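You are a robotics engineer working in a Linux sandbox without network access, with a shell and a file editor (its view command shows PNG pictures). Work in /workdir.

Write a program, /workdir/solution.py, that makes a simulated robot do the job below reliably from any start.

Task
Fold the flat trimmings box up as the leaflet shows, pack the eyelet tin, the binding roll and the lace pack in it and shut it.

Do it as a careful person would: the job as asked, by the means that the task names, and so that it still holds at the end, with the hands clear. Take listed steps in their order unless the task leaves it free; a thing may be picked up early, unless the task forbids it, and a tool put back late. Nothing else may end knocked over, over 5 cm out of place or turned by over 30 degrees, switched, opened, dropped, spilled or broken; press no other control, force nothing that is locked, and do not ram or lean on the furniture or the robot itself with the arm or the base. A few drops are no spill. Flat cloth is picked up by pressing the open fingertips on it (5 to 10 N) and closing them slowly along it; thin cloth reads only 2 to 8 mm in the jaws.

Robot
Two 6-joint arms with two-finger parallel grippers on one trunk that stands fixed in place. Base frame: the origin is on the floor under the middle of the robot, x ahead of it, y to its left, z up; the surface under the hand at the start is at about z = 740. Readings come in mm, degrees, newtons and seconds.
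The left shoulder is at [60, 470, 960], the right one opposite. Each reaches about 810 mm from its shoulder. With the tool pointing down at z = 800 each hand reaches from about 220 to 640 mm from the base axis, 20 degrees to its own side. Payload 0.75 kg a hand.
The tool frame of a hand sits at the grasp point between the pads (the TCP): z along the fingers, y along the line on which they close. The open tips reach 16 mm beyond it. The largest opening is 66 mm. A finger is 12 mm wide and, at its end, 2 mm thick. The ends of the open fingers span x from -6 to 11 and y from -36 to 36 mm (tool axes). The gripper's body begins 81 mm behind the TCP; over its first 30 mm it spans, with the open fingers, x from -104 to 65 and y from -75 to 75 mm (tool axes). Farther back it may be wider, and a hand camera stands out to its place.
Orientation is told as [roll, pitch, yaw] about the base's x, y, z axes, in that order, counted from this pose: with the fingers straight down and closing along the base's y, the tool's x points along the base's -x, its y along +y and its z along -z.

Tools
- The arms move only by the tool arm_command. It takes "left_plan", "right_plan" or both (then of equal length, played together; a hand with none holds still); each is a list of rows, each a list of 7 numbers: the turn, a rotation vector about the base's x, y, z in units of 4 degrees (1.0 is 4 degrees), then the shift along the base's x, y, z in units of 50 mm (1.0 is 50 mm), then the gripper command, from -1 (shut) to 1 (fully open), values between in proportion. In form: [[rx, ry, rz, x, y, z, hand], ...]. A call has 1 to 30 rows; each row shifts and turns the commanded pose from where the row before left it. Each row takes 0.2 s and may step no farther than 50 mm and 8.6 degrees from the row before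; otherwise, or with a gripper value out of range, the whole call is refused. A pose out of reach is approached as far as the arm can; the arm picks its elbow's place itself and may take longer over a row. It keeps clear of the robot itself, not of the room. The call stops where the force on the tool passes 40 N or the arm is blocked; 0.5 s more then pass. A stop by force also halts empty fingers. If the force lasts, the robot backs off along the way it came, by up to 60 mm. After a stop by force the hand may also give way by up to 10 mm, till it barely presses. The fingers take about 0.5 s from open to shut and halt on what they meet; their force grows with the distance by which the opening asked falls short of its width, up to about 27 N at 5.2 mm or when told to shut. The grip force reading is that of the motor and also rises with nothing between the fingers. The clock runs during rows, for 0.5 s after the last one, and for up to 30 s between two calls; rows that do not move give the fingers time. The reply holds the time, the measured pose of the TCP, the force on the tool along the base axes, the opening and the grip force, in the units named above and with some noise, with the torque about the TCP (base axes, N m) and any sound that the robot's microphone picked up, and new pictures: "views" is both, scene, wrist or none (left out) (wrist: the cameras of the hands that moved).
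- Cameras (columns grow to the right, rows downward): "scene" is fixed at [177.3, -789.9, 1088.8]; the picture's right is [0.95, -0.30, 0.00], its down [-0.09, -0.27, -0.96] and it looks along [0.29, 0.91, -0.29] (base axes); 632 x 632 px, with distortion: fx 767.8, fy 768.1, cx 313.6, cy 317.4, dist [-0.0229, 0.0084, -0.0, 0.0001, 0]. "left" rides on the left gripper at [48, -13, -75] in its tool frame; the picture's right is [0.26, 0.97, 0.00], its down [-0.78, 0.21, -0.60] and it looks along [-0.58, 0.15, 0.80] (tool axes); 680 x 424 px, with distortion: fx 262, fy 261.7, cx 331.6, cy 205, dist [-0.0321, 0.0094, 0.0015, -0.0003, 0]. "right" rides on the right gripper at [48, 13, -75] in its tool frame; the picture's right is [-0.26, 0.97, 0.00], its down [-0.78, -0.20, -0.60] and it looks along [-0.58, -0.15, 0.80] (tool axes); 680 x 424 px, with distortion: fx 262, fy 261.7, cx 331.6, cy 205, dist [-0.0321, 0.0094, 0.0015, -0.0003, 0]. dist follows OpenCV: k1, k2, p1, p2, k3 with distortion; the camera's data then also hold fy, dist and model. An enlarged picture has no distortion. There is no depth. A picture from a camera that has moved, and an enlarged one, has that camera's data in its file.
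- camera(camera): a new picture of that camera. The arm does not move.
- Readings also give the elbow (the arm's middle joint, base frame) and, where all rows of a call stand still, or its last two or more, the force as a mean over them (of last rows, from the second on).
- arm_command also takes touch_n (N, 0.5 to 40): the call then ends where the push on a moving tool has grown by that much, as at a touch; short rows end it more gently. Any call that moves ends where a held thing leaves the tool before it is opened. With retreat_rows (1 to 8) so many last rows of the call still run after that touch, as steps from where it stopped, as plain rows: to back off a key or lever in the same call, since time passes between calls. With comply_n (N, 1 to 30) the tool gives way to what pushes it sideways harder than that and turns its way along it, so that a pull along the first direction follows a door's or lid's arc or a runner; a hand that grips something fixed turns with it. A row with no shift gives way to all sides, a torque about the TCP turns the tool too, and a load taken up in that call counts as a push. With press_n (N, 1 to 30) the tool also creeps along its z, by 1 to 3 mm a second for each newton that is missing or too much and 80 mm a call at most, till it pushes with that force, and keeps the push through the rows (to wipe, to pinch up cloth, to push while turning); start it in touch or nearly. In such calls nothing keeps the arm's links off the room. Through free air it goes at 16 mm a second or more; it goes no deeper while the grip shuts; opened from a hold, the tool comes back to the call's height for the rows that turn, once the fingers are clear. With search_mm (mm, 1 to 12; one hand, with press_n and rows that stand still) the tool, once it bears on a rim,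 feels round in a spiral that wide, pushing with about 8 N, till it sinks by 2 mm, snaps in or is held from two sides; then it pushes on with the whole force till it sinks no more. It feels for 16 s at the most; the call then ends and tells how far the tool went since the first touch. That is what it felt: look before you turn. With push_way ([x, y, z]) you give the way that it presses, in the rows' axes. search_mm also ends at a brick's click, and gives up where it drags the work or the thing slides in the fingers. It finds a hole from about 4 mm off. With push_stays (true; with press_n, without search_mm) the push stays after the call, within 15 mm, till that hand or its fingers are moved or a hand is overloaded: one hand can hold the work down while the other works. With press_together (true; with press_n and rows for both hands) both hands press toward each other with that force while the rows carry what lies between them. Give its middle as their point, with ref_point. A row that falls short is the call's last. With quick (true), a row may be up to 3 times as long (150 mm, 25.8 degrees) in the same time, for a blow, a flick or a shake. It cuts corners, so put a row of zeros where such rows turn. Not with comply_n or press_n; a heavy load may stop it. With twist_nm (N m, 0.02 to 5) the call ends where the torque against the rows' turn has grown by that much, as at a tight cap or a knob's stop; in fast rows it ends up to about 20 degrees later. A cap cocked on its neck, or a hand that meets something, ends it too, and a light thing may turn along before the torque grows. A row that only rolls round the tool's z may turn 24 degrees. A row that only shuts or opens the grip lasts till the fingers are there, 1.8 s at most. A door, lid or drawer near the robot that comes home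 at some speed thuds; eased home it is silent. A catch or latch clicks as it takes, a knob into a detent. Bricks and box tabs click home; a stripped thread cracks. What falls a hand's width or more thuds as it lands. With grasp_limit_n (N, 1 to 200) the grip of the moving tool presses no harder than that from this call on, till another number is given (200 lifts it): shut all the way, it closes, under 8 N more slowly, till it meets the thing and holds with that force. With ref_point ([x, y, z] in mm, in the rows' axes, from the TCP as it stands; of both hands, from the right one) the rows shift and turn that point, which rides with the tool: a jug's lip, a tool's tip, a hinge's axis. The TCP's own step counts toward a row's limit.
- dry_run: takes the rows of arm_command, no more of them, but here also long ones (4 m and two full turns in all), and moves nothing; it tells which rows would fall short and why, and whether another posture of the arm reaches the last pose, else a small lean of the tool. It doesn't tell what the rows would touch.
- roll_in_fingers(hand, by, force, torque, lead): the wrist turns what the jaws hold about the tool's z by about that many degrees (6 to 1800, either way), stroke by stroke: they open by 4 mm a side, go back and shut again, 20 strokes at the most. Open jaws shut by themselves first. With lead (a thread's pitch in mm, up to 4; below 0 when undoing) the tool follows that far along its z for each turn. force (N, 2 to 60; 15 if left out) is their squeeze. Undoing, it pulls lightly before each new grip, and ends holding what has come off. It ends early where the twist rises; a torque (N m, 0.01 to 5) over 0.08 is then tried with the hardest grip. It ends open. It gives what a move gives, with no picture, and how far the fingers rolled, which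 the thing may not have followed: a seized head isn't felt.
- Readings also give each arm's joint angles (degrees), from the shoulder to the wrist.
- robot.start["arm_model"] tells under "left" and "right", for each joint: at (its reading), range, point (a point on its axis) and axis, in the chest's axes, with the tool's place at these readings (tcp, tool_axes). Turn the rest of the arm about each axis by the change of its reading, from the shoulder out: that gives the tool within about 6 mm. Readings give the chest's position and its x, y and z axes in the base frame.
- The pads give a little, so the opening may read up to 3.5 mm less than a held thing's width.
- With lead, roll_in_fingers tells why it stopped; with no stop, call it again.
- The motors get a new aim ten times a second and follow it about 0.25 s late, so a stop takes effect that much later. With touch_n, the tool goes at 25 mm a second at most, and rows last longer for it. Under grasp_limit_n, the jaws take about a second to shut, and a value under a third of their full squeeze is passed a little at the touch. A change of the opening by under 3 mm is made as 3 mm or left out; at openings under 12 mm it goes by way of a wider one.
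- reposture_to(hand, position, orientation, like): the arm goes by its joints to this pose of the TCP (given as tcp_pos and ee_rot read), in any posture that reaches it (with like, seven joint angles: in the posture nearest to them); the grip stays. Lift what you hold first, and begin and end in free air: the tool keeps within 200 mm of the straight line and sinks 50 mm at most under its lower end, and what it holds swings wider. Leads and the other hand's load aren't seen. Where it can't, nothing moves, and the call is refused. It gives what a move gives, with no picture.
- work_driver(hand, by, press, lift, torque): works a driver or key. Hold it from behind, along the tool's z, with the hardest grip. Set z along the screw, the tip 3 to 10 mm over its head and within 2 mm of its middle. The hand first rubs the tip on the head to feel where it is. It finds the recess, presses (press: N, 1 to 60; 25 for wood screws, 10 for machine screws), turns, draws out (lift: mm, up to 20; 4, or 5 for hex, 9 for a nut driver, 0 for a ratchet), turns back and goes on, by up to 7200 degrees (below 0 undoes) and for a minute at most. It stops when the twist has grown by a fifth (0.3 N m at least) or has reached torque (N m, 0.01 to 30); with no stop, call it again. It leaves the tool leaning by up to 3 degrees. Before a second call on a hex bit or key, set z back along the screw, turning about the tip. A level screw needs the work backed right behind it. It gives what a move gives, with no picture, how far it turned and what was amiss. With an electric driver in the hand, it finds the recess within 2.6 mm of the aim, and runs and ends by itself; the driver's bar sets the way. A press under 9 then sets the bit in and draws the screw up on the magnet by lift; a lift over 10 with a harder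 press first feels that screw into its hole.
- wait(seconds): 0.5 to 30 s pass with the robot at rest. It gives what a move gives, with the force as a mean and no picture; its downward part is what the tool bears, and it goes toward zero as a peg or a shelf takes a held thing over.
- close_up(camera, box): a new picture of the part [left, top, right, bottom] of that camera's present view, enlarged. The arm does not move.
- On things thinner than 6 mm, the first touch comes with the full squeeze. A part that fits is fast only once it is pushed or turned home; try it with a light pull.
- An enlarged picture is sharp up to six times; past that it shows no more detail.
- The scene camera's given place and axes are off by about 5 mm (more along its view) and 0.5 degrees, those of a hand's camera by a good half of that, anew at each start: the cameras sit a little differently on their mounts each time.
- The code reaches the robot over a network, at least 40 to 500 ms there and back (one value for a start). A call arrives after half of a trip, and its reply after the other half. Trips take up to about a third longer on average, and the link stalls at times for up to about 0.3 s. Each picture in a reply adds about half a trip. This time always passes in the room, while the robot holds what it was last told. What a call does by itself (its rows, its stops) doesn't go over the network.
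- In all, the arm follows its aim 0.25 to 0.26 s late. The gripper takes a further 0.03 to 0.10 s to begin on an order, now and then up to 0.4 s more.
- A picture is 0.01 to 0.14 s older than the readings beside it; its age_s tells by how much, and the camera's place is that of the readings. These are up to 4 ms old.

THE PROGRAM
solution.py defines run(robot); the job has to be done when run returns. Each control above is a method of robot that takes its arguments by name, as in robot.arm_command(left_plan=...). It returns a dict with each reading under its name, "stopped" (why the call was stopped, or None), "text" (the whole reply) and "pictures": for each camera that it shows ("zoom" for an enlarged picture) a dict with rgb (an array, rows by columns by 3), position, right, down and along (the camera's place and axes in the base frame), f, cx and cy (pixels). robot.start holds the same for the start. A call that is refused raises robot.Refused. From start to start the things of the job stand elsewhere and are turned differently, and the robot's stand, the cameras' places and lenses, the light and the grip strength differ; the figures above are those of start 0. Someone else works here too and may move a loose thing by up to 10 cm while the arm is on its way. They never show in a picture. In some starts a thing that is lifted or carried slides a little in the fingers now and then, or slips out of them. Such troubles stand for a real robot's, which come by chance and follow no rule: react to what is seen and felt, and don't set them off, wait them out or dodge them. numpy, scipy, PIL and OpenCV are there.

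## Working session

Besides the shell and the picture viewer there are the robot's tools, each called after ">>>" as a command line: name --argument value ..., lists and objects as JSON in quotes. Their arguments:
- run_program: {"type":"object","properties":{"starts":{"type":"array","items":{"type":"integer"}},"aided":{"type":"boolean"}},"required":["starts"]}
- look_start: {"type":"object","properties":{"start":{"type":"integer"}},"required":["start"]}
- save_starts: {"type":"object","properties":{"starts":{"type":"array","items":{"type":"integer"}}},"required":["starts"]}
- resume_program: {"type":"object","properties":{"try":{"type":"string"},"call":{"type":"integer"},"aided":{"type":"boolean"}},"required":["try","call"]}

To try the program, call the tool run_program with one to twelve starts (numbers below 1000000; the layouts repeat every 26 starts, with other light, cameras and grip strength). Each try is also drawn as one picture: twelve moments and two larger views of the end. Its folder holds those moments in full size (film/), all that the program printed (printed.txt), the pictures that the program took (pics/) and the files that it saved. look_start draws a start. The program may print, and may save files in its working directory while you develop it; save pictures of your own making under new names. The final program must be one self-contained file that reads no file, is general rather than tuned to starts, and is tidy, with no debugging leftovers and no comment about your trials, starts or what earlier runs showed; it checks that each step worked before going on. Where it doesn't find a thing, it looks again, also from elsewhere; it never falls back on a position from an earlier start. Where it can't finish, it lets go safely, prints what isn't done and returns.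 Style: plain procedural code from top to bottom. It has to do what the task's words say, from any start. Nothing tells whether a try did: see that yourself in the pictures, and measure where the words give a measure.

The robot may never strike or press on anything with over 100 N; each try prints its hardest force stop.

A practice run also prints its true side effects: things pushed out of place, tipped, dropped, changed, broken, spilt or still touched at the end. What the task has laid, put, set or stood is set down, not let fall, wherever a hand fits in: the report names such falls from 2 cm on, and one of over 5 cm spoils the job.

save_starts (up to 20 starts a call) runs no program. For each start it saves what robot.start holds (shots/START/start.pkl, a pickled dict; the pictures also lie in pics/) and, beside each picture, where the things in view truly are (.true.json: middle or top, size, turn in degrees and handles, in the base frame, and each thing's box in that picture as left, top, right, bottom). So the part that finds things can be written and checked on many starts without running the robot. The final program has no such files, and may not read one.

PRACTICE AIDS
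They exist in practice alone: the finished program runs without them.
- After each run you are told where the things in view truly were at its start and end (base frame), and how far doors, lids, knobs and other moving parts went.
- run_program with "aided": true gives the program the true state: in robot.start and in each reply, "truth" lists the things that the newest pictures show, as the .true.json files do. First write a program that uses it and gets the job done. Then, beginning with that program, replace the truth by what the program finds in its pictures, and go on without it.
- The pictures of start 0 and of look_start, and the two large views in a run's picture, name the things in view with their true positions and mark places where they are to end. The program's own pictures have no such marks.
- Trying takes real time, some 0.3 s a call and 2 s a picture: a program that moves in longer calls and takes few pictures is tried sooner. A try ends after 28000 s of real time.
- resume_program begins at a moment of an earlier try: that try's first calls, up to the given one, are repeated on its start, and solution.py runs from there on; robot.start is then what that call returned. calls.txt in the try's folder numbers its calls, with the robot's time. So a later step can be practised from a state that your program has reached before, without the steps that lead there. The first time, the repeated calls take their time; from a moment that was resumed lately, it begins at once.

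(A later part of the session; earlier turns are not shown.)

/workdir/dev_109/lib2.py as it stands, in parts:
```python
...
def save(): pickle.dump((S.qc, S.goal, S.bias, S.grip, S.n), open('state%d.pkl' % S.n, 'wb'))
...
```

```bash
cd /workdir/runs/109_start24; ls | head -30; ls pics | tail -n 80 | tr '\n' ' '; ls film; cat printed.txt | tail; cat /workdir/dev/p2_box.py | sed -n 1,110p
```

```text
calls.txt
film
film.png
force.txt
log.txt
pics
printed.txt
solution.py
state101.pkl
state1011.pkl
state1038.pkl
state1056.pkl
state1082.pkl
state138.pkl
state153.pkl
state168.pkl
state204.pkl
state230.pkl
state259.pkl
state276.pkl
state306.pkl
state337.pkl
state352.pkl
state373.pkl
state395.pkl
state408.pkl
state447.pkl
state45.pkl
state464.pkl
state479.pkl
701_zoom.json 701_zoom.png 702_zoom.json 702_zoom.png 703_left.json 703_left.png 704_right.json 704_right.png 705_scene.json 705_scene.png 707_left.json 707_left.png 725_zoom.json 725_zoom.png 726_zoom.json 726_zoom.png 727_zoom.json 727_zoom.png 729_left.json 729_left.png 751_zoom.json 751_zoom.png 752_zoom.json 752_zoom.png 753_zoom.json 753_zoom.png 756_right.json 756_right.png 776_zoom.json 776_zoom.png 777_zoom.json 777_zoom.png 778_zoom.json 778_zoom.png 800_zoom.json 800_zoom.png 801_zoom.json 801_zoom.png 830_zoom.json 830_zoom.png 831_zoom.json 831_zoom.png 832_zoom.json 832_zoom.png 850_zoom.json 850_zoom.png 851_zoom.json 851_zoom.png 880_zoom.json 880_zoom.png 881_zoom.json 881_zoom.png 882_zoom.json 882_zoom.png 900_zoom.json 900_zoom.png 901_zoom.json 901_zoom.png 930_zoom.json 930_zoom.png 931_zoom.json 931_zoom.png 932_zoom.json 932_zoom.png 944_zoom.json 944_zoom.png 945_zoom.json 945_zoom.png 946_zoom.json 946_zoom.png 966_zoom.json 966_zoom.png 967_zoom.json 967_zoom.png 988_zoom.json 988_zoom.png 989_zoom.json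 989_zoom.png 990_zoom.json 990_zoom.png 00_0s.png
01_58s.png
02_143s.png
03_231s.png
04_361s.png
05_562s.png
06_841s.png
07_1030s.png
08_1274s.png
09_1492s.png
10_2035s.png
11_2329s.png
shut the lid: the lid doesn't go down
shut the lid: the lid doesn't go down
Stopped: could not shut the lid. Not done: shutting.
# ---------------------------------------------------------------- the box

TABLE = 740.0
CARD = 2.9
NEAR, FAR = -1, 1
WHICH = {NEAR: "near ", FAR: "far "}


def cut_blank():
    """Each panel's parent, the middle of its hinge, its outward direction and its outline on the flat blank."""
    def both(*half):
        return [*half, *[(-u, v) for u, v in reversed(half)]]

    panels = {
        "floor": (None, (0, 0), (0, 1), both((91.5, -69), (91.5, 69))),
        "front wall": ("floor", (0, -69), (0, -1), both((91.7, -112.1), (91.7, -69))),
        "wall top": ("front wall", (0, -112.1), (0, -1), both((88.3, -118.8), (88.5, -112.1))),
        "inner wall": ("wall top", (0, -118.8), (0, -1), both((85.3, -160), (88, -118.8))),
        "back wall": ("floor", (0, 69), (0, 1), both((91.7, 69), (91.7, 112.1))),
        "lid": ("back wall", (0, 112.1), (0, 1), both((87, 112.1), (87, 240.2))),
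        "flap": ("lid", (0, 240.2), (0, 1), both((81.8, 240.2), (70.2, 274.8))),
    }
    for s, which in WHICH.items():
        for name, parent, hinge, out, outline in (
            ("side", which + "side", (91.5, 0), (1, 0), [(91.5, -65.7), (134.7, -65.7), (134.7, 65.7), (91.5, 65.7)]),
            ("back ear", which + "side", (113, 65.7), (0, 1),
             [(95, 65.7), (132.6, 65.7), (132.6, 95.6), (122.6, 114.8), (95, 114.8)]),
            ("front ear", which + "side", (113, -65.7), (0, -1),
             [(94.8, -122), (122.5, -122), (132.5, -103.2), (132.5, -65.7), (94.8, -65.7)]),
            ("wing", "lid", (87, 180), (1, 0),
             [(87, 118), (95.3, 119.1), (106.1, 129.5), (115.9, 143.5), (122.2, 158.4), (122.2, 219.4), (87, 232.7)]),
        ):
            mirrored = [(s * u, v) for u, v in outline][::s]
            panels[which + name] = ("floor" if name == "side" else parent, (s * hinge[0], hinge[1]), (s * out[0], out[1]), mirrored)
    return {name: SimpleNamespace(parent=parent, hinge=np.array([*hinge, CARD / 2]), out=np.array([*out, 0.0]),
                                  outline=np.array(outline, float),
                                  width=((np.array(outline) - hinge) @ out).max())
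            for name, (parent, hinge, out, outline) in panels.items()}


PANELS = cut_blank()
FOLDS = [name for name in PANELS if name != "floor"]


def box_axes(box):
    """The box frame; it is mirrored when the lid lies to the right, so that both cases are worked alike."""
    return rz(box[2]) @ np.diag([S.mirror, 1, 1])


def way(u, v, z=0):
    return box_axes(S.est["box"]) @ [u, v, z]


def at(u, v, z=0):
    return np.array([*S.est["box"][:2], TABLE]) + way(u, v, z)


def in_box(p):
    return (p - at(0, 0)) @ box_axes(S.est["box"])


def angle(name):
    return S.est[name][0]


def frames(est):
    """For each panel the rotation and shift that take a point of the flat blank to its place in the room."""
    placed = {"floor": (box_axes(est["box"]), np.array([*est["box"][:2], TABLE]))}
    for name in FOLDS:
        panel = PANELS[name]
        (R, t), fold = placed[panel.parent], turn(*est[name][0] * np.array([panel.out[1], -panel.out[0], 0]))
        placed[name] = R @ fold, t + R @ (panel.hinge - fold @ panel.hinge)
    return placed


def cover(step):
    """Points spread over the faces and rims of each panel."""
    points = {}
    for name, panel in PANELS.items():
        outline = panel.outline.astype(np.float32)
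        low, high = outline.min(0), outline.max(0)
        grid = [(u, v) for u in np.arange(low[0] + step / 2, high[0], step) for v in np.arange(low[1] + step / 2, high[1], step)
                if cv2.pointPolygonTest(outline, (float(u), float(v)), False) > 0]
        for a, b in zip(outline, np.roll(outline, -1, 0)):
            grid += list(np.linspace(a, b, int(norm(b - a) / step) + 2)[:-1])
        points[name] = np.c_[grid, np.full(len(grid), CARD / 2)]
    return points


COVER, FINE_COVER = cover(18), cover(5)


def box_points(points=COVER):
    return np.concatenate([points[name] @ R.T + t for name, (R, t) in frames(S.est).items()])


# ---------------------------------------------------------------- keeping clear

TRUNK = 183, 836  # x of its front and z of its top
FINGER_BALLS = np.array([(2.5, 2, 12, 5), (0, 7, -10, 11), (-4, 12, -35, 17), (-6, 15, -62, 20)])
BODY_BALLS = np.array([(0, y, -95, 23) for y in (-56, -28, 0, 28, 56)] + [
    (-80, 0, -112, 31), (-40, 0, -128, 18), (0, 0, -135, 34), (0, 0, -170, 32), (0, 0, -200, 30)])


def balls(h, p, R, gap):
    """Spheres (x, y, z, radius) that hold the hand and forearm; the first eight are the fingers."""
    opened = FINGER_BALLS + [0, gap / 2, 0, 0]
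    hand = np.r_[opened, opened * [1, -1, 1, 1], BODY_BALLS, [(50, -13 * SIDE[h], -80, 20)]]
    hand[:, :3] = (hand[:, :3] - TIP) @ R.T + p
    q = joints_for(h, p, R)
```

```bash
cd /workdir/dev; cat p6_pack.py; cat st.py
```

```text
# ---------------------------------------------------------------- moving the things

def outline_of(name, place):
    """Spheres (x, y, z, radius) that hold a thing at a place (x, y, turn)."""
    spread = np.linspace(-1, 1, 5) * (PACK_LENGTH - WIDTH[PACK] + 8) / 2 if name == PACK else [0]
    return np.array([(*(place[:2] + s * rz(place[2])[:2, 0]), TABLE + 8, WIDTH[name] / 2 + (name == PACK)) for s in spread])


def others_than(name):
    return np.concatenate([outline_of(other, S.things[other]) for other in S.things if other != name] + [[[0, 0, 0, 0]]])


def is_inside(p):
    u, v, _ = in_box(np.r_[p[:2], TABLE])
    return abs(u) < 88 and abs(v) < 66


def route(place, target):
    """The stops (x, y, lift) on a thing's way: low over the table and round the lid, high only over the box's wall."""
    stops = [(place, 28), (target, 28)]
    if is_inside(target) and not is_inside(place):
        (_, v, _), (u_end, v_end, _) = in_box(np.r_[place[:2], 0]), in_box(np.r_[target[:2], 0])
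        detour = [at(u_end, -125)] if v < -100 else [at(185, min(v, 260)), at(185, 130)] * int(v > 130) + [at(148, v_end)]
        stops = [(place, 28), *[(p, 28) for p in detour], (detour[-1], 54), (target, 54)]
    return np.array([(*p[:2], lift) for p, lift in [(place, CARD * is_inside(place)), *stops, (target, CARD * is_inside(target))]])


def carrying(stops, R, gap, swivel):
    """The hand's poses at these stops; it has done its turn before it crosses the wall."""
    z = 3.5 + corner_rise(R) + abs(R[2, 1]) * gap / 2
    offset = np.r_[R[:2, 2] * (10 - z), TABLE + z]
    lengths = np.cumsum(np.r_[0, norm(np.diff(stops[:, :2], axis=0), axis=1)])
    turns = [rz(swivel * t) for t in np.clip(lengths / (lengths[max(2, len(stops) - 4)] + 1e-6), 0, 1)]
    return [(p + T @ offset, T @ R) for p, T in zip(stops, turns)]


def finely(path, step=50, swivel=30):
    """A path of poses with more poses in between; its turns are about the vertical."""
    poses = path[:1]
    for (a, A), (b, B) in zip(path, path[1:]):
        spin = turn_between(A, B)
        poses += [(a + (b - a) * t, turn(*spin * t) @ A) for t in np.linspace(0, 1, int(max(norm(b - a) / step, norm(spin) / swivel)) + 2)[1:]]
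    return poses


def finger_edges(p, R, gap):
    """Small spheres along the outer edges of the tapering fingers."""
    depth = np.arange(4, 80, 7.0)
    edge = np.c_[1 + 0.15 * depth, gap / 2 - 3 + 0.28 * depth, -depth]
    points = np.concatenate([edge * [x, y, 1] for x in (1, -1) for y in (1, -1)])
    return np.c_[points @ R.T + p, np.full(len(points), 6)]


def over_table(h, p, R):
    """How well the hand keeps within the table's ends, beyond which other furniture may stand."""
    _, y, _, radius = balls(h, p, R, 66)[:-4].T
    return min((y - radius).min() - S.ends[0], S.ends[1] - (y + radius).max()) / 4 + 5


def plan_grasp(name, target, closings):
    """The best way to take a thing to a target, where the fingers are to close along one of those azimuths.

    A lean of the hand that has failed counts less. Returns the score, the hand, its axes and opening at the thing and its turn on the way."""
    place = S.things[name]
    h, stops = "left" if (place[1] + target[1]) > 0 else "right", route(place, target)
    card = box_points(FINE_COVER)
    tops = [(x + r * part * cos(a), y + r * part * sin(a), z + 11)
            for x, y, z, r in others_than(name) for part in (0.3, 0.65, 1) for a in range(0, 360, 12)]
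    obstacles = KDTree(np.r_[card[card[:, 2] > TABLE + 8], tops])

    def clearance(p, R, gap):
        hand = np.r_[finger_edges(p, R, gap), balls(h, p, R, gap)[8:]]
        return (obstacles.query(hand[:, :3])[0] - hand[:, 3]).min() - 3

    def grasp(along, flip, start, end):
        e, skew = rz(start)[:, 0], abs(cos(start - place[2])) if name == PACK else 0
        gap = min(66, WIDTH[name] + (10 if is_inside(place) else 20) + 25 * skew)
        return grip(e, 0, np.cross(UP, e), along, flip), gap, wrap(end - start)

    def score(*option):
        R, gap, swivel = grasp(*option)
        path = carrying(stops, R, gap, swivel)
        worst = min(room(h, *path[1]), room(h, *path[-2]), over_table(h, *path[0]), over_table(h, *path[-1]))
        if worst < -3:
            return worst - 100
        way_there = finely(path[1:])
        jump = abs(np.diff([joints_for(h, *x)[5] for x in way_there])).max()
        worst = min(worst, 90 - jump, *[room(h, *x) for x in way_there], clearance(*path[0], gap))
        if worst < -3:
            return worst - 50
        return min(3, worst, *[clearance(*x, WIDTH[name] + 7) for x in way_there]) - 1.5 * S.tried[name].count(option[0])

    if name == PACK:
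        options = [(along, flip, place[2] + side + skew, end) for skew in (0, 12, -12, 24, -24) for along in (0, 10, 20, 25, 30, 38)
                   for side in (90, -90) for flip in (1, -1) for end in closings]
    else:
        options = [(along, flip, end + swivel, end) for along in (0, 10, 20, 30, 38) for swivel in sorted(range(-150, 151, 15), key=abs)
                   for flip in (1, -1) for end in closings]
    option = choose(options, score, 3)
    note("grasp", name, option, score(*option))  #dev
    return score(*option), h, *grasp(*option)


def pick_up(name, target, closings):
    """Takes a thing, after a last look at it from just above; tells the hand and its path to the target."""
    for _ in range(4):
        _, h, R, gap, swivel = plan_grasp(name, target, closings)
        before = S.things[name]
        travel(h, carrying(route(before, target), R, gap, swivel)[0][0] - 75 * R[:, 2], R, 66, height=850)
        found = sight(full_view(h), name, CARD * is_inside(before))
        note("hover", name, before, found, S.truth.get(name, {}).get("centre"))  #dev
        if found is None:
            find_thing(name)
            continue
        S.things[name] = found
        if norm(found[:2] - before[:2]) < 10 and (name != PACK or abs(sin(found[2] - before[2])) < 0.12):
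            break
    else:
        raise Trouble(f"the {name} doesn't stay put")
    S.tried[name].append(round(np.degrees(np.arccos(-R[2, 2]))))
    (p, _), *path = carrying(route(found, target), R, gap, swivel)
    move(h, (p + 22 * UP, R, gap), step=15)
    settle(h)
    glide(h, p)
    if pose(h)[0][2] > p[2] + 5:
        raise Trouble(f"a finger has come down on the {name}")
    S.held = h
    move(h, fingers(0), STAY, STAY, STAY, grasp_limit_n=16)
    note("took", name, opening(h), pose(h)[0] - p)  #dev
    if abs(opening(h) - WIDTH[name] + 1) > 5:
        raise Trouble(f"the {name} was missed")
    return h, path


def lower(h, p, shifts):
    """Sets what is held down at p; where it catches on the way, it tries again with these shifts. Tells the shift."""
    bias = S.bias[h]
    for shift in (ZERO, *shifts):
        S.bias[h] = bias
        move(h, (pose(h)[0] + 15 * UP,) if shift.any() else STAY, (p + shift + 12 * UP,), step=6)
        glide(h, p + shift)
        if pose(h)[0][2] < p[2] + 6:
            break
    move(h, pushing(-2 * UP), STAY)
    return shift


def bring(name, target, closings):
    """Carries a thing to a target and sets it down."""
    h, (lifted, *on_the_way, above, (down, R)) = pick_up(name, target, closings)
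    move(h, lifted, step=6)
    for poses in (on_the_way, [above]):
        if poses:
            move(h, *poses, step=15)
            settle(h)
    inward = unit((at(0, 0) - down) * [1, 1, 0])
    shift = lower(h, down, (4 * R[:, 1], -4 * R[:, 1]) if name == PACK else (6 * inward, 12 * inward))
    note("set", name, opening(h), pose(h)[0] - down, shift)  #dev
    if abs(opening(h) - WIDTH[name]) > 8:
        raise Trouble(f"the {name} has slipped out")
    S.held, S.tried[name], S.things[name] = None, [], np.r_[(target + shift)[:2], azimuth(R[:, 1]) + 90]
    move(h, fingers(WIDTH[name] + 7), STAY, pushing(ZERO), (pose(h)[0] + 60 * UP,), step=8, grasp_limit_n=200)


def work_area(first):
    """Points of the table that the box covers at this station, at the later ones and on the way to them."""
    flat = np.concatenate(list(COVER.values()))
    points, box = [], S.est["box"]
    for index, place in list(enumerate(stations()))[first:FOR_STEEP_LID]:
        if index >= FOR_LID:
            flat = flat[flat[:, 1] > -90]
        shift = np.r_[place[:2] - box[:2], wrap(place[2] - box[2])]
        points += [flat @ box_axes(box + shift * t).T + [*(box + shift * t)[:2], TABLE] for t in np.linspace(0.15, 1, 4)]
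        box = place
    return np.concatenate(points)


def put_aside(name, area):
    """Sets a thing on the nearest free spot of its side of the table, within easy reach."""
    place = S.things[name]
    h, blocked = "left" if place[1] > 0 else "right", np.r_[area, box_points()]

    def cost(spot):
        outline = outline_of(name, spot)
        margin = min(outline[:, 0].min() - S.front, outline[:, 1].min() - S.ends[0], S.ends[1] - outline[:, 1].max()) - outline[0, 3]
        shortfall = max(0, 52 - apart(outline, blocked), 35 - apart(outline, others_than(name)), 2 * (20 - margin))
        return 30 * shortfall + norm(spot[:2] - place[:2]) + max(0, spot[0] - 480)

    yaws = (0, 45 * SIDE[h], -45 * SIDE[h]) if name == PACK else (0,)
    spots = [np.array([x, y * SIDE[h], yaw]) for x in range(330, 561, 15) for y in range(200, 451, 15) for yaw in yaws]
    spot = min(spots, key=cost)
    note("aside", name, place, spot, cost(spot))  #dev
    bring(name, spot, [spot[2] + 90, spot[2] - 90] if name == PACK else range(-180, 180, 45))
    find_thing(name)


def slot(name):
    """A thing's place in the box. The pack lies in line with the right arm, so that the hand can lean along it."""
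    if S.mirror > 0:
        return at(*{TIN: (35, 23), ROLL: (-35, 23), PACK: (0, -25)}[name])
    return at(*{TIN: (47, -18), ROLL: (-47, -18), PACK: (0, 12)}[name])


def across_pack():
    return azimuth(way(0, 1) if S.mirror > 0 else way(1, 0))


def is_packed(name):
    """Whether a thing lies in its place, clear of where the lid's wings come down."""
    place = S.things[name]
    askew = name == PACK and abs(cos(place[2] - across_pack())) > 0.35
    return norm(place[:2] - slot(name)[:2]) < 14 and abs(in_box(place)[0]) < 55 and not askew


def pack(name):
    skews = [0] if name == PACK else [90, 70, -70, 55, -55, 40, -40]
    closings = [across_pack() + skew + side for skew in skews for side in (0, 180)]
    if plan_grasp(name, slot(name), closings)[0] < -1.5 and not is_inside(S.things[name]):
        put_aside(name, box_points())
    bring(name, slot(name), closings)
import sys
exec(''.join(open(f).read()+'\n' for f in ('p1_core.py','p2_box.py','p3_vision.py','p4_look.py','p5_fold.py','p6_pack.py','p7_run.py','p9_dev.py')))
from PIL import Image
def note(*a): print(*[plain(x) for x in a])
def load(run,n):
    S.hidden=set()
    vars(S).update(pickle.load(open(f'/workdir/runs/{run}/state{n}.pkl','rb')))
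def load_views(run,n):
    load(run,n); v,est,S.truth=pickle.load(open(f'/workdir/runs/{run}/views{n}.pkl','rb')); return [study(c,p) for c,p in v]
def parts(h,p,R,gap=0,other=None):
    q,mine=joints_for(h,p,R),balls(h,p,R,gap); x,_,z=(mine[8:,:3]-mine[8:,3:]).T
    return np.array([65-q[1],q[4]-17,120-q[4],166-abs(q[5]),166-abs(q[3]),z.min()-TABLE-20,np.maximum(x-TRUNK[0],z-TRUNK[1]).min(),99 if other is None else (apart(mine,other)-8)/2])
def draw(view,est):
    im=cv2.resize(view.picture['rgb'],None,fx=2,fy=2,interpolation=cv2.INTER_CUBIC); e=match_edges(view,est,3)
    if e:
        for xy,c,f,m in zip(e.xy,e.cut,e.found,e.miss): cv2.circle(im,tuple(int(v*16+4) for v in xy),12,(255,0,0) if not f or abs(m)>1.8 else (0,255,255) if c else (0,255,0),-1,cv2.LINE_AA,3)
    return im
def show(ims,cols,w,out='/tmp/m.png'):
    ims=[cv2.resize(m,(w,int(m.shape[0]*w/m.shape[1])),interpolation=cv2.INTER_AREA) for m in ims]; rows=[ims[i:i+cols] for i in range(0,len(ims),cols)]
    W=np.zeros((sum(max(m.shape[0] for m in r) for r in rows),w*cols,3),np.uint8); y=0
    for r in rows:
        for i,m in enumerate(r): W[y:y+m.shape[0],i*w:i*w+w]=m
        y+=max(m.shape[0] for m in r)
    Image.fromarray(W).save(out)
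```

```bash
cd /workdir/runs/109_start24; python3 - <<'E'
from PIL import Image
import glob
fs=['pics/%s_zoom.png'%n for n in ('725','726','727','751','752','753','776','777','778')]
import os
print([ (f,Image.open(f).size) for f in fs])
W=Image.new('RGB',(1800,1350))
for i,f in enumerate(fs):
    im=Image.open(f).convert('RGB'); im.thumbnail((600,450)); W.paste(im,((i%3)*600,(i//3)*450))
W.save('/tmp/m.png')
E
grep -n "close_up" calls.txt | sed -n '/^7[0-9][0-9]:/p' | cut -c1-120 | head -20
```

```text
[('pics/725_zoom.png', (680, 423)), ('pics/726_zoom.png', (680, 423)), ('pics/727_zoom.png', (632, 632)), ('pics/751_zoom.png', (680, 423)), ('pics/752_zoom.png', (680, 423)), ('pics/753_zoom.png', (632, 632)), ('pics/776_zoom.png', (680, 423)), ('pics/777_zoom.png', (680, 423)), ('pics/778_zoom.png', (632, 632))]
719:719 1562.0 s close_up
720:720 1562.6 s close_up
721:721 1563.2 s close_up
742:742 1610.9 s close_up
743:743 1611.5 s close_up
771:771 1671.6 s close_up
772:772 1672.2 s close_up
773:773 1672.8 s close_up
791:791 1716.9 s close_up
792:792 1717.5 s close_up
```

View /tmp/m.png

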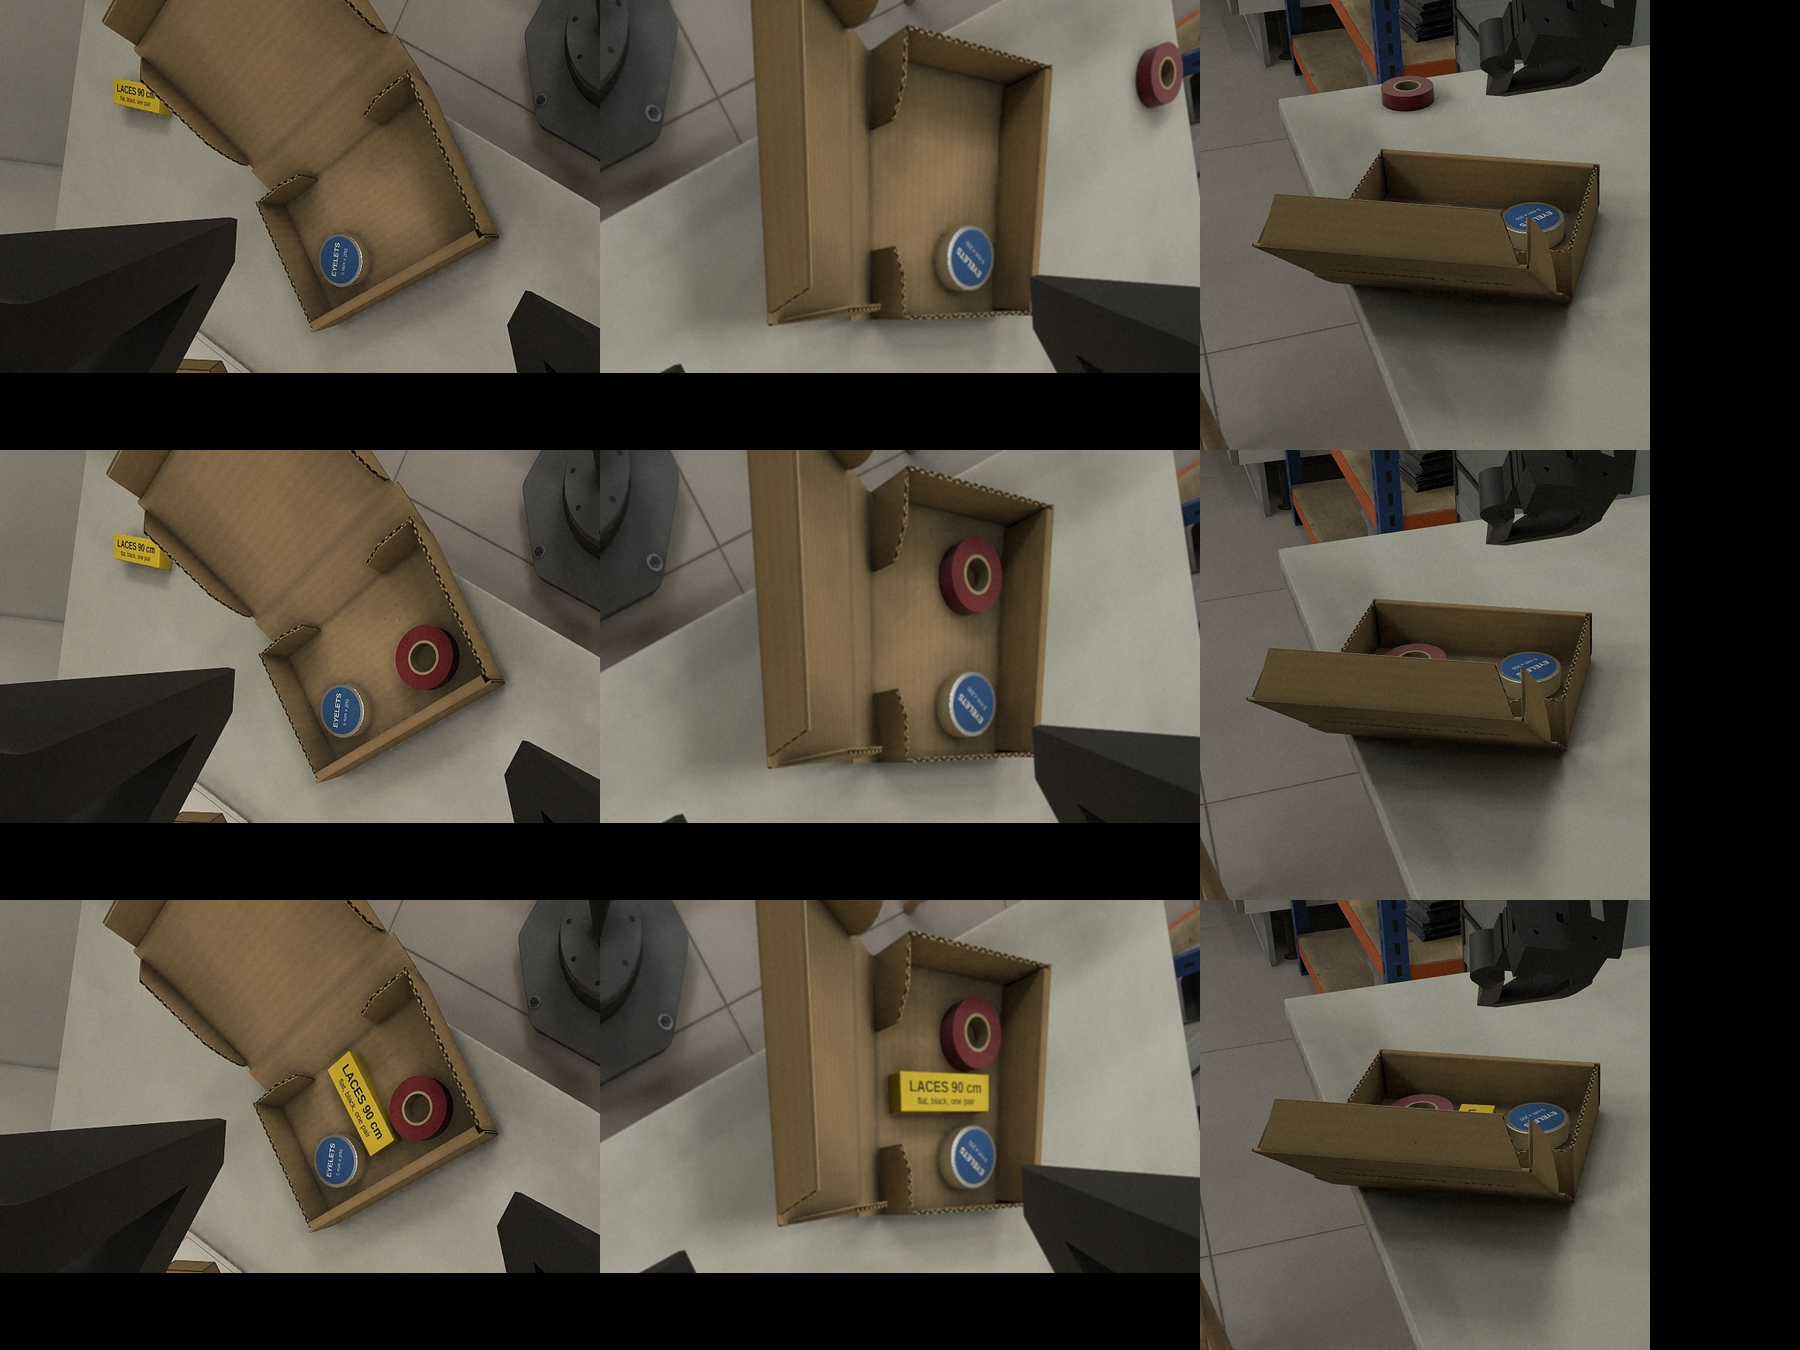

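```bash
cd /workdir/runs/109_start24; python3 - <<'E'
from PIL import Image
fs=['pics/%s_zoom.png'%n for n in ('800','801','830','831','832','850','851','880','882')]
W=Image.new('RGB',(1800,1350))
for i,f in enumerate(fs):
    im=Image.open(f).convert('RGB'); im.thumbnail((600,450)); W.paste(im,((i%3)*600,(i//3)*450))
W.save('/tmp/m.png')
E
cd /workdir/runs; for s in 16 17 19 21 22 23 25 63 65 20; do echo "--- $s"; awk '/== shut the lid/{f=1} f' 109_start$s/log.txt | grep -v " swing " | grep -E "see|down|off flap|pressed|TROUBLE|flush| 122 |STOP" | cut -c1-120; done | head -150
```

```text
--- 16
749 see agree 0.84 [417.3 31.5 150.6] bw=92 l=52
760 l 122 3.1 [ 1 -43 93] [ 1 -17 119] err [1 -3 0] g 37.4
761 l down 56.9 [ 1 -39 90] [ 1 -20 108] err [1 0 1] g 26.5
762 l down 61.7 [-3 -37 78] [-3 -20 96] err [-3 5 -2] g 25.0
763 l down 66.5 [-3 -39 70] [-3 -21 88] err [-3 6 -1] g 25.7
764 l down 71.3 [-3 -41 61] [-3 -23 79] err [-3 6 0] g 25.7
765 l down 76.1 [-3 -43 50] [-3 -25 68] err [-3 5 -1] g 25.7
766 l off flap 30 [-4 -52 52] [-3 -24 67] err [-1 0 -1] g 31.6
767 l off flap 15 [-3 -62 59] [-3 -21 69] err [0 3 1] g 41.7
768 l off flap -3 [-3 -69 70] [-3 -20 68] err [0 5 0] g 49.9
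772 l pressed [-4 -74 48] [-4 -24 45] err [-1 1 -1] g 49.9
780 see agree 0.79 [415.9 31. 151.6] l=89 fl=87
780 flush 571.5
--- 17
780 see agree 0.88 [420.4 32.5 -211. ] bw=92 l=53
791 l 122 2.6 [-1 -40 91] [-1 -14 117] err [-1 2 0] g 37.2
792 l down 57.6 [-1 -36 87] [-1 -17 106] err [-1 4 0] g 26.4
793 l down 62.3 [-1 -38 79] [-1 -20 97] err [-1 5 0] g 26.2
794 l down 66.9 [-1 -40 73] [-1 -21 92] err [-1 6 3] g 26.6
795 l down 71.5 [-2 -44 61] [-2 -25 80] err [-2 4 1] g 26.6
796 l down 76.1 [-1 -45 51] [-1 -27 70] err [-1 3 0] g 26.6
797 l off flap 30 [-2 -54 53] [-2 -27 69] err [-1 0 -1] g 31.7
798 l off flap 15 [-2 -64 59] [-2 -25 70] err [-1 2 0] g 40.7
799 l off flap -3 [-3 -72 72] [-3 -22 69] err [-2 5 -1] g 49.9
803 l pressed [-1 -77 48] [-1 -27 46] err [0 0 -1] g 49.7
811 see agree 0.86 [419.8 34.2 -211. ] bw=88 l=91 fl=87
811 flush 608.9
--- 19
825 see agree 0.84 [419.3 26.8 -209.2] bw=90 l=59 nbe=97 fbe=85
836 l 122 3.0 [ 2 -45 86] [ 2 -18 112] err [2 -2 2] g 37.1
837 l down 62.6 [ 1 -40 81] [ 1 -21 100] err [1 1 0] g 26.4
838 l down 66.5 [-1 -39 74] [-2 -20 92] err [-2 4 0] g 26.2
839 l down 70.3 [-1 -38 66] [-1 -20 85] err [-1 6 0] g 26.5
840 l down 74.1 [-1 -39 61] [-1 -20 80] err [-1 7 2] g 26.6
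841 l down 78.0 [-2 -39 53] [-2 -21 72] err [-2 7 2] g 26.5
842 l off flap 30 [-3 -45 57] [-2 -19 72] err [-1 2 0] g 29.8
843 l off flap 15 [-2 -58 62] [-2 -18 73] err [0 3 1] g 41.3
844 l off flap -3 [-1 -68 74] [-1 -17 72] err [0 3 0] g 50.4
848 l pressed [ 1 -68 53] [ 1 -18 51] err [2 2 4] g 50.3
856 see agree 0.80 [419.1 29.4 -209.3] bw=56 l=49 fl=36 nbe=88 fs=91 fbe=88
875 see agree 0.83 [423.8 36.3 -209.4] bw=80 l=64 fl=29
889 l 122 2.9 [-1 -31 90] [ 0 -4 117] err [-1 1 -1] g 37.7
890 l down 68.9 [-2 -20 91] [-2 -1 111] err [-2 11 4] g 26.8
891 l down 73.6 [-2 -20 86] [-2 -1 105] err [-2 14 8] g 27.3
892 TROUBLE the lid doesn't go down
899 see agree 0.82 [425.5 48. -210.9] bw=51 l=54 fl=82 nwg=91 fwg=92
920 see agree 0.81 [427.1 51.3 -210.8] bw=84 l=63
927 l 122 1.5 [ 0 -37 87] [ 0 -11 113] err [0 1 1] g 37.2
928 l down 67.4 [ 0 -33 85] [ 0 -15 104] err [0 3 2] g 25.9
929 l down 71.4 [ 1 -35 78] [ 1 -16 97] err [1 3 3] g 26.2
930 l down 75.5 [ 0 -38 69] [ 0 -19 88] err [0 2 2] g 26.3
931 l down 79.5 [-1 -40 59] [ 0 -21 78] err [-1 2 0] g 26.2
932 l down 83.6 [-2 -41 50] [-2 -23 68] err [-2 1 -1] g 26.4
933 l off flap 30 [-3 -48 52] [-2 -22 67] err [-1 1 -1] g 29.7
934 l off flap 15 [-4 -60 55] [-4 -20 66] err [-2 2 -2] g 40.8
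935 l off flap -3 [-5 -70 68] [-5 -20 65] err [-4 3 -3] g 49.9
939 l pressed [-2 -73 48] [-2 -23 45] err [0 0 -1] g 49.8
947 see agree 0.80 [425.3 54.2 -211.1] bw=89 l=90 nbe=112 fbe=82
947 flush 1097.1
--- 21
752 see agree 0.86 [420. 35.2 149.3] bw=91 l=54 fl=58
763 l 122 3.3 [ 1 -42 94] [ 1 -15 120] err [1 -1 2] g 37.4
764 l down 58.6 [ 0 -36 87] [ 0 -17 106] err [0 3 0] g 26.6
765 l down 63.2 [-1 -35 80] [-1 -17 98] err [-1 7 1] g 25.3
766 l down 67.9 [-2 -38 71] [-2 -20 89] err [-2 7 1] g 25.6
767 l down 72.5 [-2 -40 61] [-2 -22 80] err [-2 6 1] g 25.9
768 l down 77.2 [-2 -40 53] [-2 -22 71] err [-2 7 1] g 25.9
769 l off flap 30 [-3 -48 57] [-3 -21 72] err [-1 1 1] g 31.7
770 l off flap 15 [-3 -60 61] [-3 -20 72] err [-1 2 1] g 41.0
771 l off flap -3 [-2 -67 75] [-3 -17 72] err [-1 5 1] g 50.2
772 TROUBLE the lid doesn't go down
779 see agree 0.85 [432.6 49.4 147.6] bw=52 l=44 fl=78
799 see agree 0.85 [433.4 52.9 148.2] bw=87 l=59
809 l 122 2.1 [ 0 -38 90] [ 0 -12 116] err [0 -1 0] g 36.8
810 l down 63.5 [ 1 -34 87] [ 1 -16 105] err [1 2 0] g 26.2
811 l down 68.0 [ 1 -37 80] [ 1 -18 98] err [1 3 2] g 26.2
812 l down 72.5 [-1 -40 69] [-1 -21 88] err [-1 2 0] g 26.6
813 l down 76.9 [-1 -42 60] [-1 -23 79] err [-1 1 0] g 26.6
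814 l down 81.4 [ 0 -43 51] [ 0 -25 70] err [0 1 0] g 26.6
815 l off flap 30 [-1 -52 53] [-1 -25 69] err [-1 -1 -1] g 31.4
816 l off flap 15 [ 0 -63 60] [ 0 -23 71] err [0 1 1] g 41.9
817 l off flap -3 [-1 -73 71] [-1 -23 69] err [-1 2 -1] g 49.9
821 l pressed [-1 -75 48] [-1 -25 45] err [-1 0 -1] g 49.9
829 see agree 0.84 [432.9 53.6 148.2] l=112 fl=87 fs=94
829 flush 1040.5
--- 22
777 see agree 0.90 [422.3 32.6 -210.9] bw=91 l=54
788 l 122 2.8 [ 1 -43 93] [ 1 -16 120] err [1 -2 2] g 37.0
789 l down 58.4 [ 0 -37 89] [ 0 -19 108] err [0 2 2] g 26.1
790 l down 63.0 [ 0 -38 80] [ 0 -20 99] err [0 4 2] g 26.1
791 l down 67.6 [-1 -41 72] [-1 -22 91] err [-1 4 2] g 26.7
792 l down 72.3 [-1 -44 61] [-1 -25 81] err [-1 3 1] g 27.1
793 l down 76.9 [-1 -46 51] [-1 -27 70] err [-1 2 0] g 27.1
794 l off flap 30 [-2 -53 54] [-2 -27 69] err [-1 0 -1] g 30.4
795 l off flap 15 [-1 -65 60] [-1 -25 71] err [0 2 1] g 41.6
796 l off flap -3 [-2 -74 72] [-2 -24 70] err [-1 3 -1] g 49.8
800 l pressed [-3 -78 47] [-3 -28 45] err [-2 -1 -2] g 49.5
808 see agree 0.82 [422. 34.9 -210.6] l=91 fl=87
808 flush 446.9
--- 23
755 see agree 0.81 [430. 32.3 149. ] bw=91 l=48
767 l 122 2.6 [ 1 -36 103] [ 1 -9 129] err [1 -1 0] g 37.2
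768 l down 53.8 [ 1 -32 97] [ 0 -14 115] err [1 3 0] g 25.5
769 l down 59.6 [ 1 -37 86] [ 0 -18 105] err [0 3 1] g 26.3
770 l down 65.5 [ 0 -41 76] [ 0 -22 95] err [0 2 1] g 26.5
771 l down 71.3 [ 0 -45 63] [ 0 -26 82] err [0 1 0] g 26.3
772 l down 77.1 [-1 -48 50] [-1 -29 69] err [-1 -1 -1] g 26.3
773 l off flap 30 [-2 -56 52] [-2 -29 67] err [-1 0 -1] g 30.7
774 l off flap 15 [-2 -67 57] [-2 -27 68] err [-1 2 -1] g 41.1
775 l off flap -3 [-1 -79 69] [-1 -28 66] err [0 1 -2] g 50.2
779 l pressed [-2 -81 47] [-2 -31 44] err [-1 -2 -2] g 49.9
787 see agree 0.79 [430. 35.3 149.1] l=89 fl=87 ns=92 fs=93
787 flush 810.1
--- 25
781 see agree 0.85 [426.6 -30. 30.3] bw=91 l=52
793 r 122 2.9 [ 1 -15 121] [ 1 -42 95] err [1 -2 1] g 37.4
794 r down 56.9 [ 0 -18 109] [ 0 -36 90] err [0 2 0] g 26.5
795 r down 61.8 [-2 -17 99] [-2 -34 81] err [-2 7 0] g 24.5
796 r down 66.7 [-2 -20 90] [-2 -37 72] err [-2 7 1] g 24.5
797 r down 71.7 [-3 -21 80] [-3 -39 62] err [-3 7 0] g 24.8
798 r down 76.6 [-3 -22 69] [-3 -39 52] err [-3 8 0] g 24.5
799 r off flap 30 [-4 -21 68] [-4 -47 53] err [-1 2 0] g 29.9
800 r off flap 15 [-4 -19 69] [-4 -59 58] err [-1 2 -1] g 41.5
801 r off flap -3 [-4 -17 68] [-4 -68 70] err [-1 5 -1] g 50.7
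805 r pressed [-3 -21 46] [-2 -71 49] err [1 1 0] g 50.7
813 see agree 0.80 [426.7 -30.2 29.8] bw=88 l=111 fl=87 fbe=84
813 flush 833.0
--- 63
776 see agree 0.84 [423.6 29.8 -209.6] bw=90 l=56
787 l 122 2.9 [ 0 -42 91] [ 0 -16 118] err [0 -2 2] g 37.2
788 l down 60.1 [ 0 -38 86] [ 0 -20 104] err [0 1 -1] g 25.7
789 l down 64.5 [ 0 -38 79] [ 0 -20 98] err [0 3 1] g 26.0
790 l down 69.0 [-1 -41 69] [-1 -22 88] err [-1 4 0] g 26.4
791 l down 73.4 [-1 -42 59] [-1 -23 78] err [-1 4 -1] g 26.4
792 l down 77.9 [-1 -44 50] [-1 -25 69] err [-1 3 -1] g 26.4
793 l off flap 30 [-2 -51 52] [-2 -25 67] err [-1 0 -2] g 30.1
794 l off flap 15 [-1 -63 58] [-1 -23 69] err [0 2 0] g 41.2
795 l off flap -3 [-1 -73 71] [ 0 -23 69] err [0 2 0] g 50.5
799 l pressed [-1 -76 48] [-1 -26 45] err [0 -1 -1] g 50.2
807 see agree 0.80 [422.1 31.6 -209.4] l=89 fl=87 fbe=85
807 flush 764.3
--- 65
776 see agree 0.82 [424.8 -41.2 31.1] bw=91 l=45
786 r 122 2.5 [ 1 -7 134] [ 0 -33 108] err [1 -2 0] g 36.9
787 r down 51.3 [ 0 -11 118] [ 0 -30 99] err [0 3 -2] g 26.6
788 r down 57.8 [ 0 -15 108] [ 0 -33 89] err [0 5 0] g 26.6
789 r down 64.2 [-1 -19 96] [-1 -38 77] err [-1 5 1] g 27.0
790 r down 70.7 [-2 -23 81] [-2 -42 62] err [-2 4 -2] g 27.0
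791 r down 77.2 [-2 -25 68] [-2 -44 49] err [-2 3 -2] g 27.0
```

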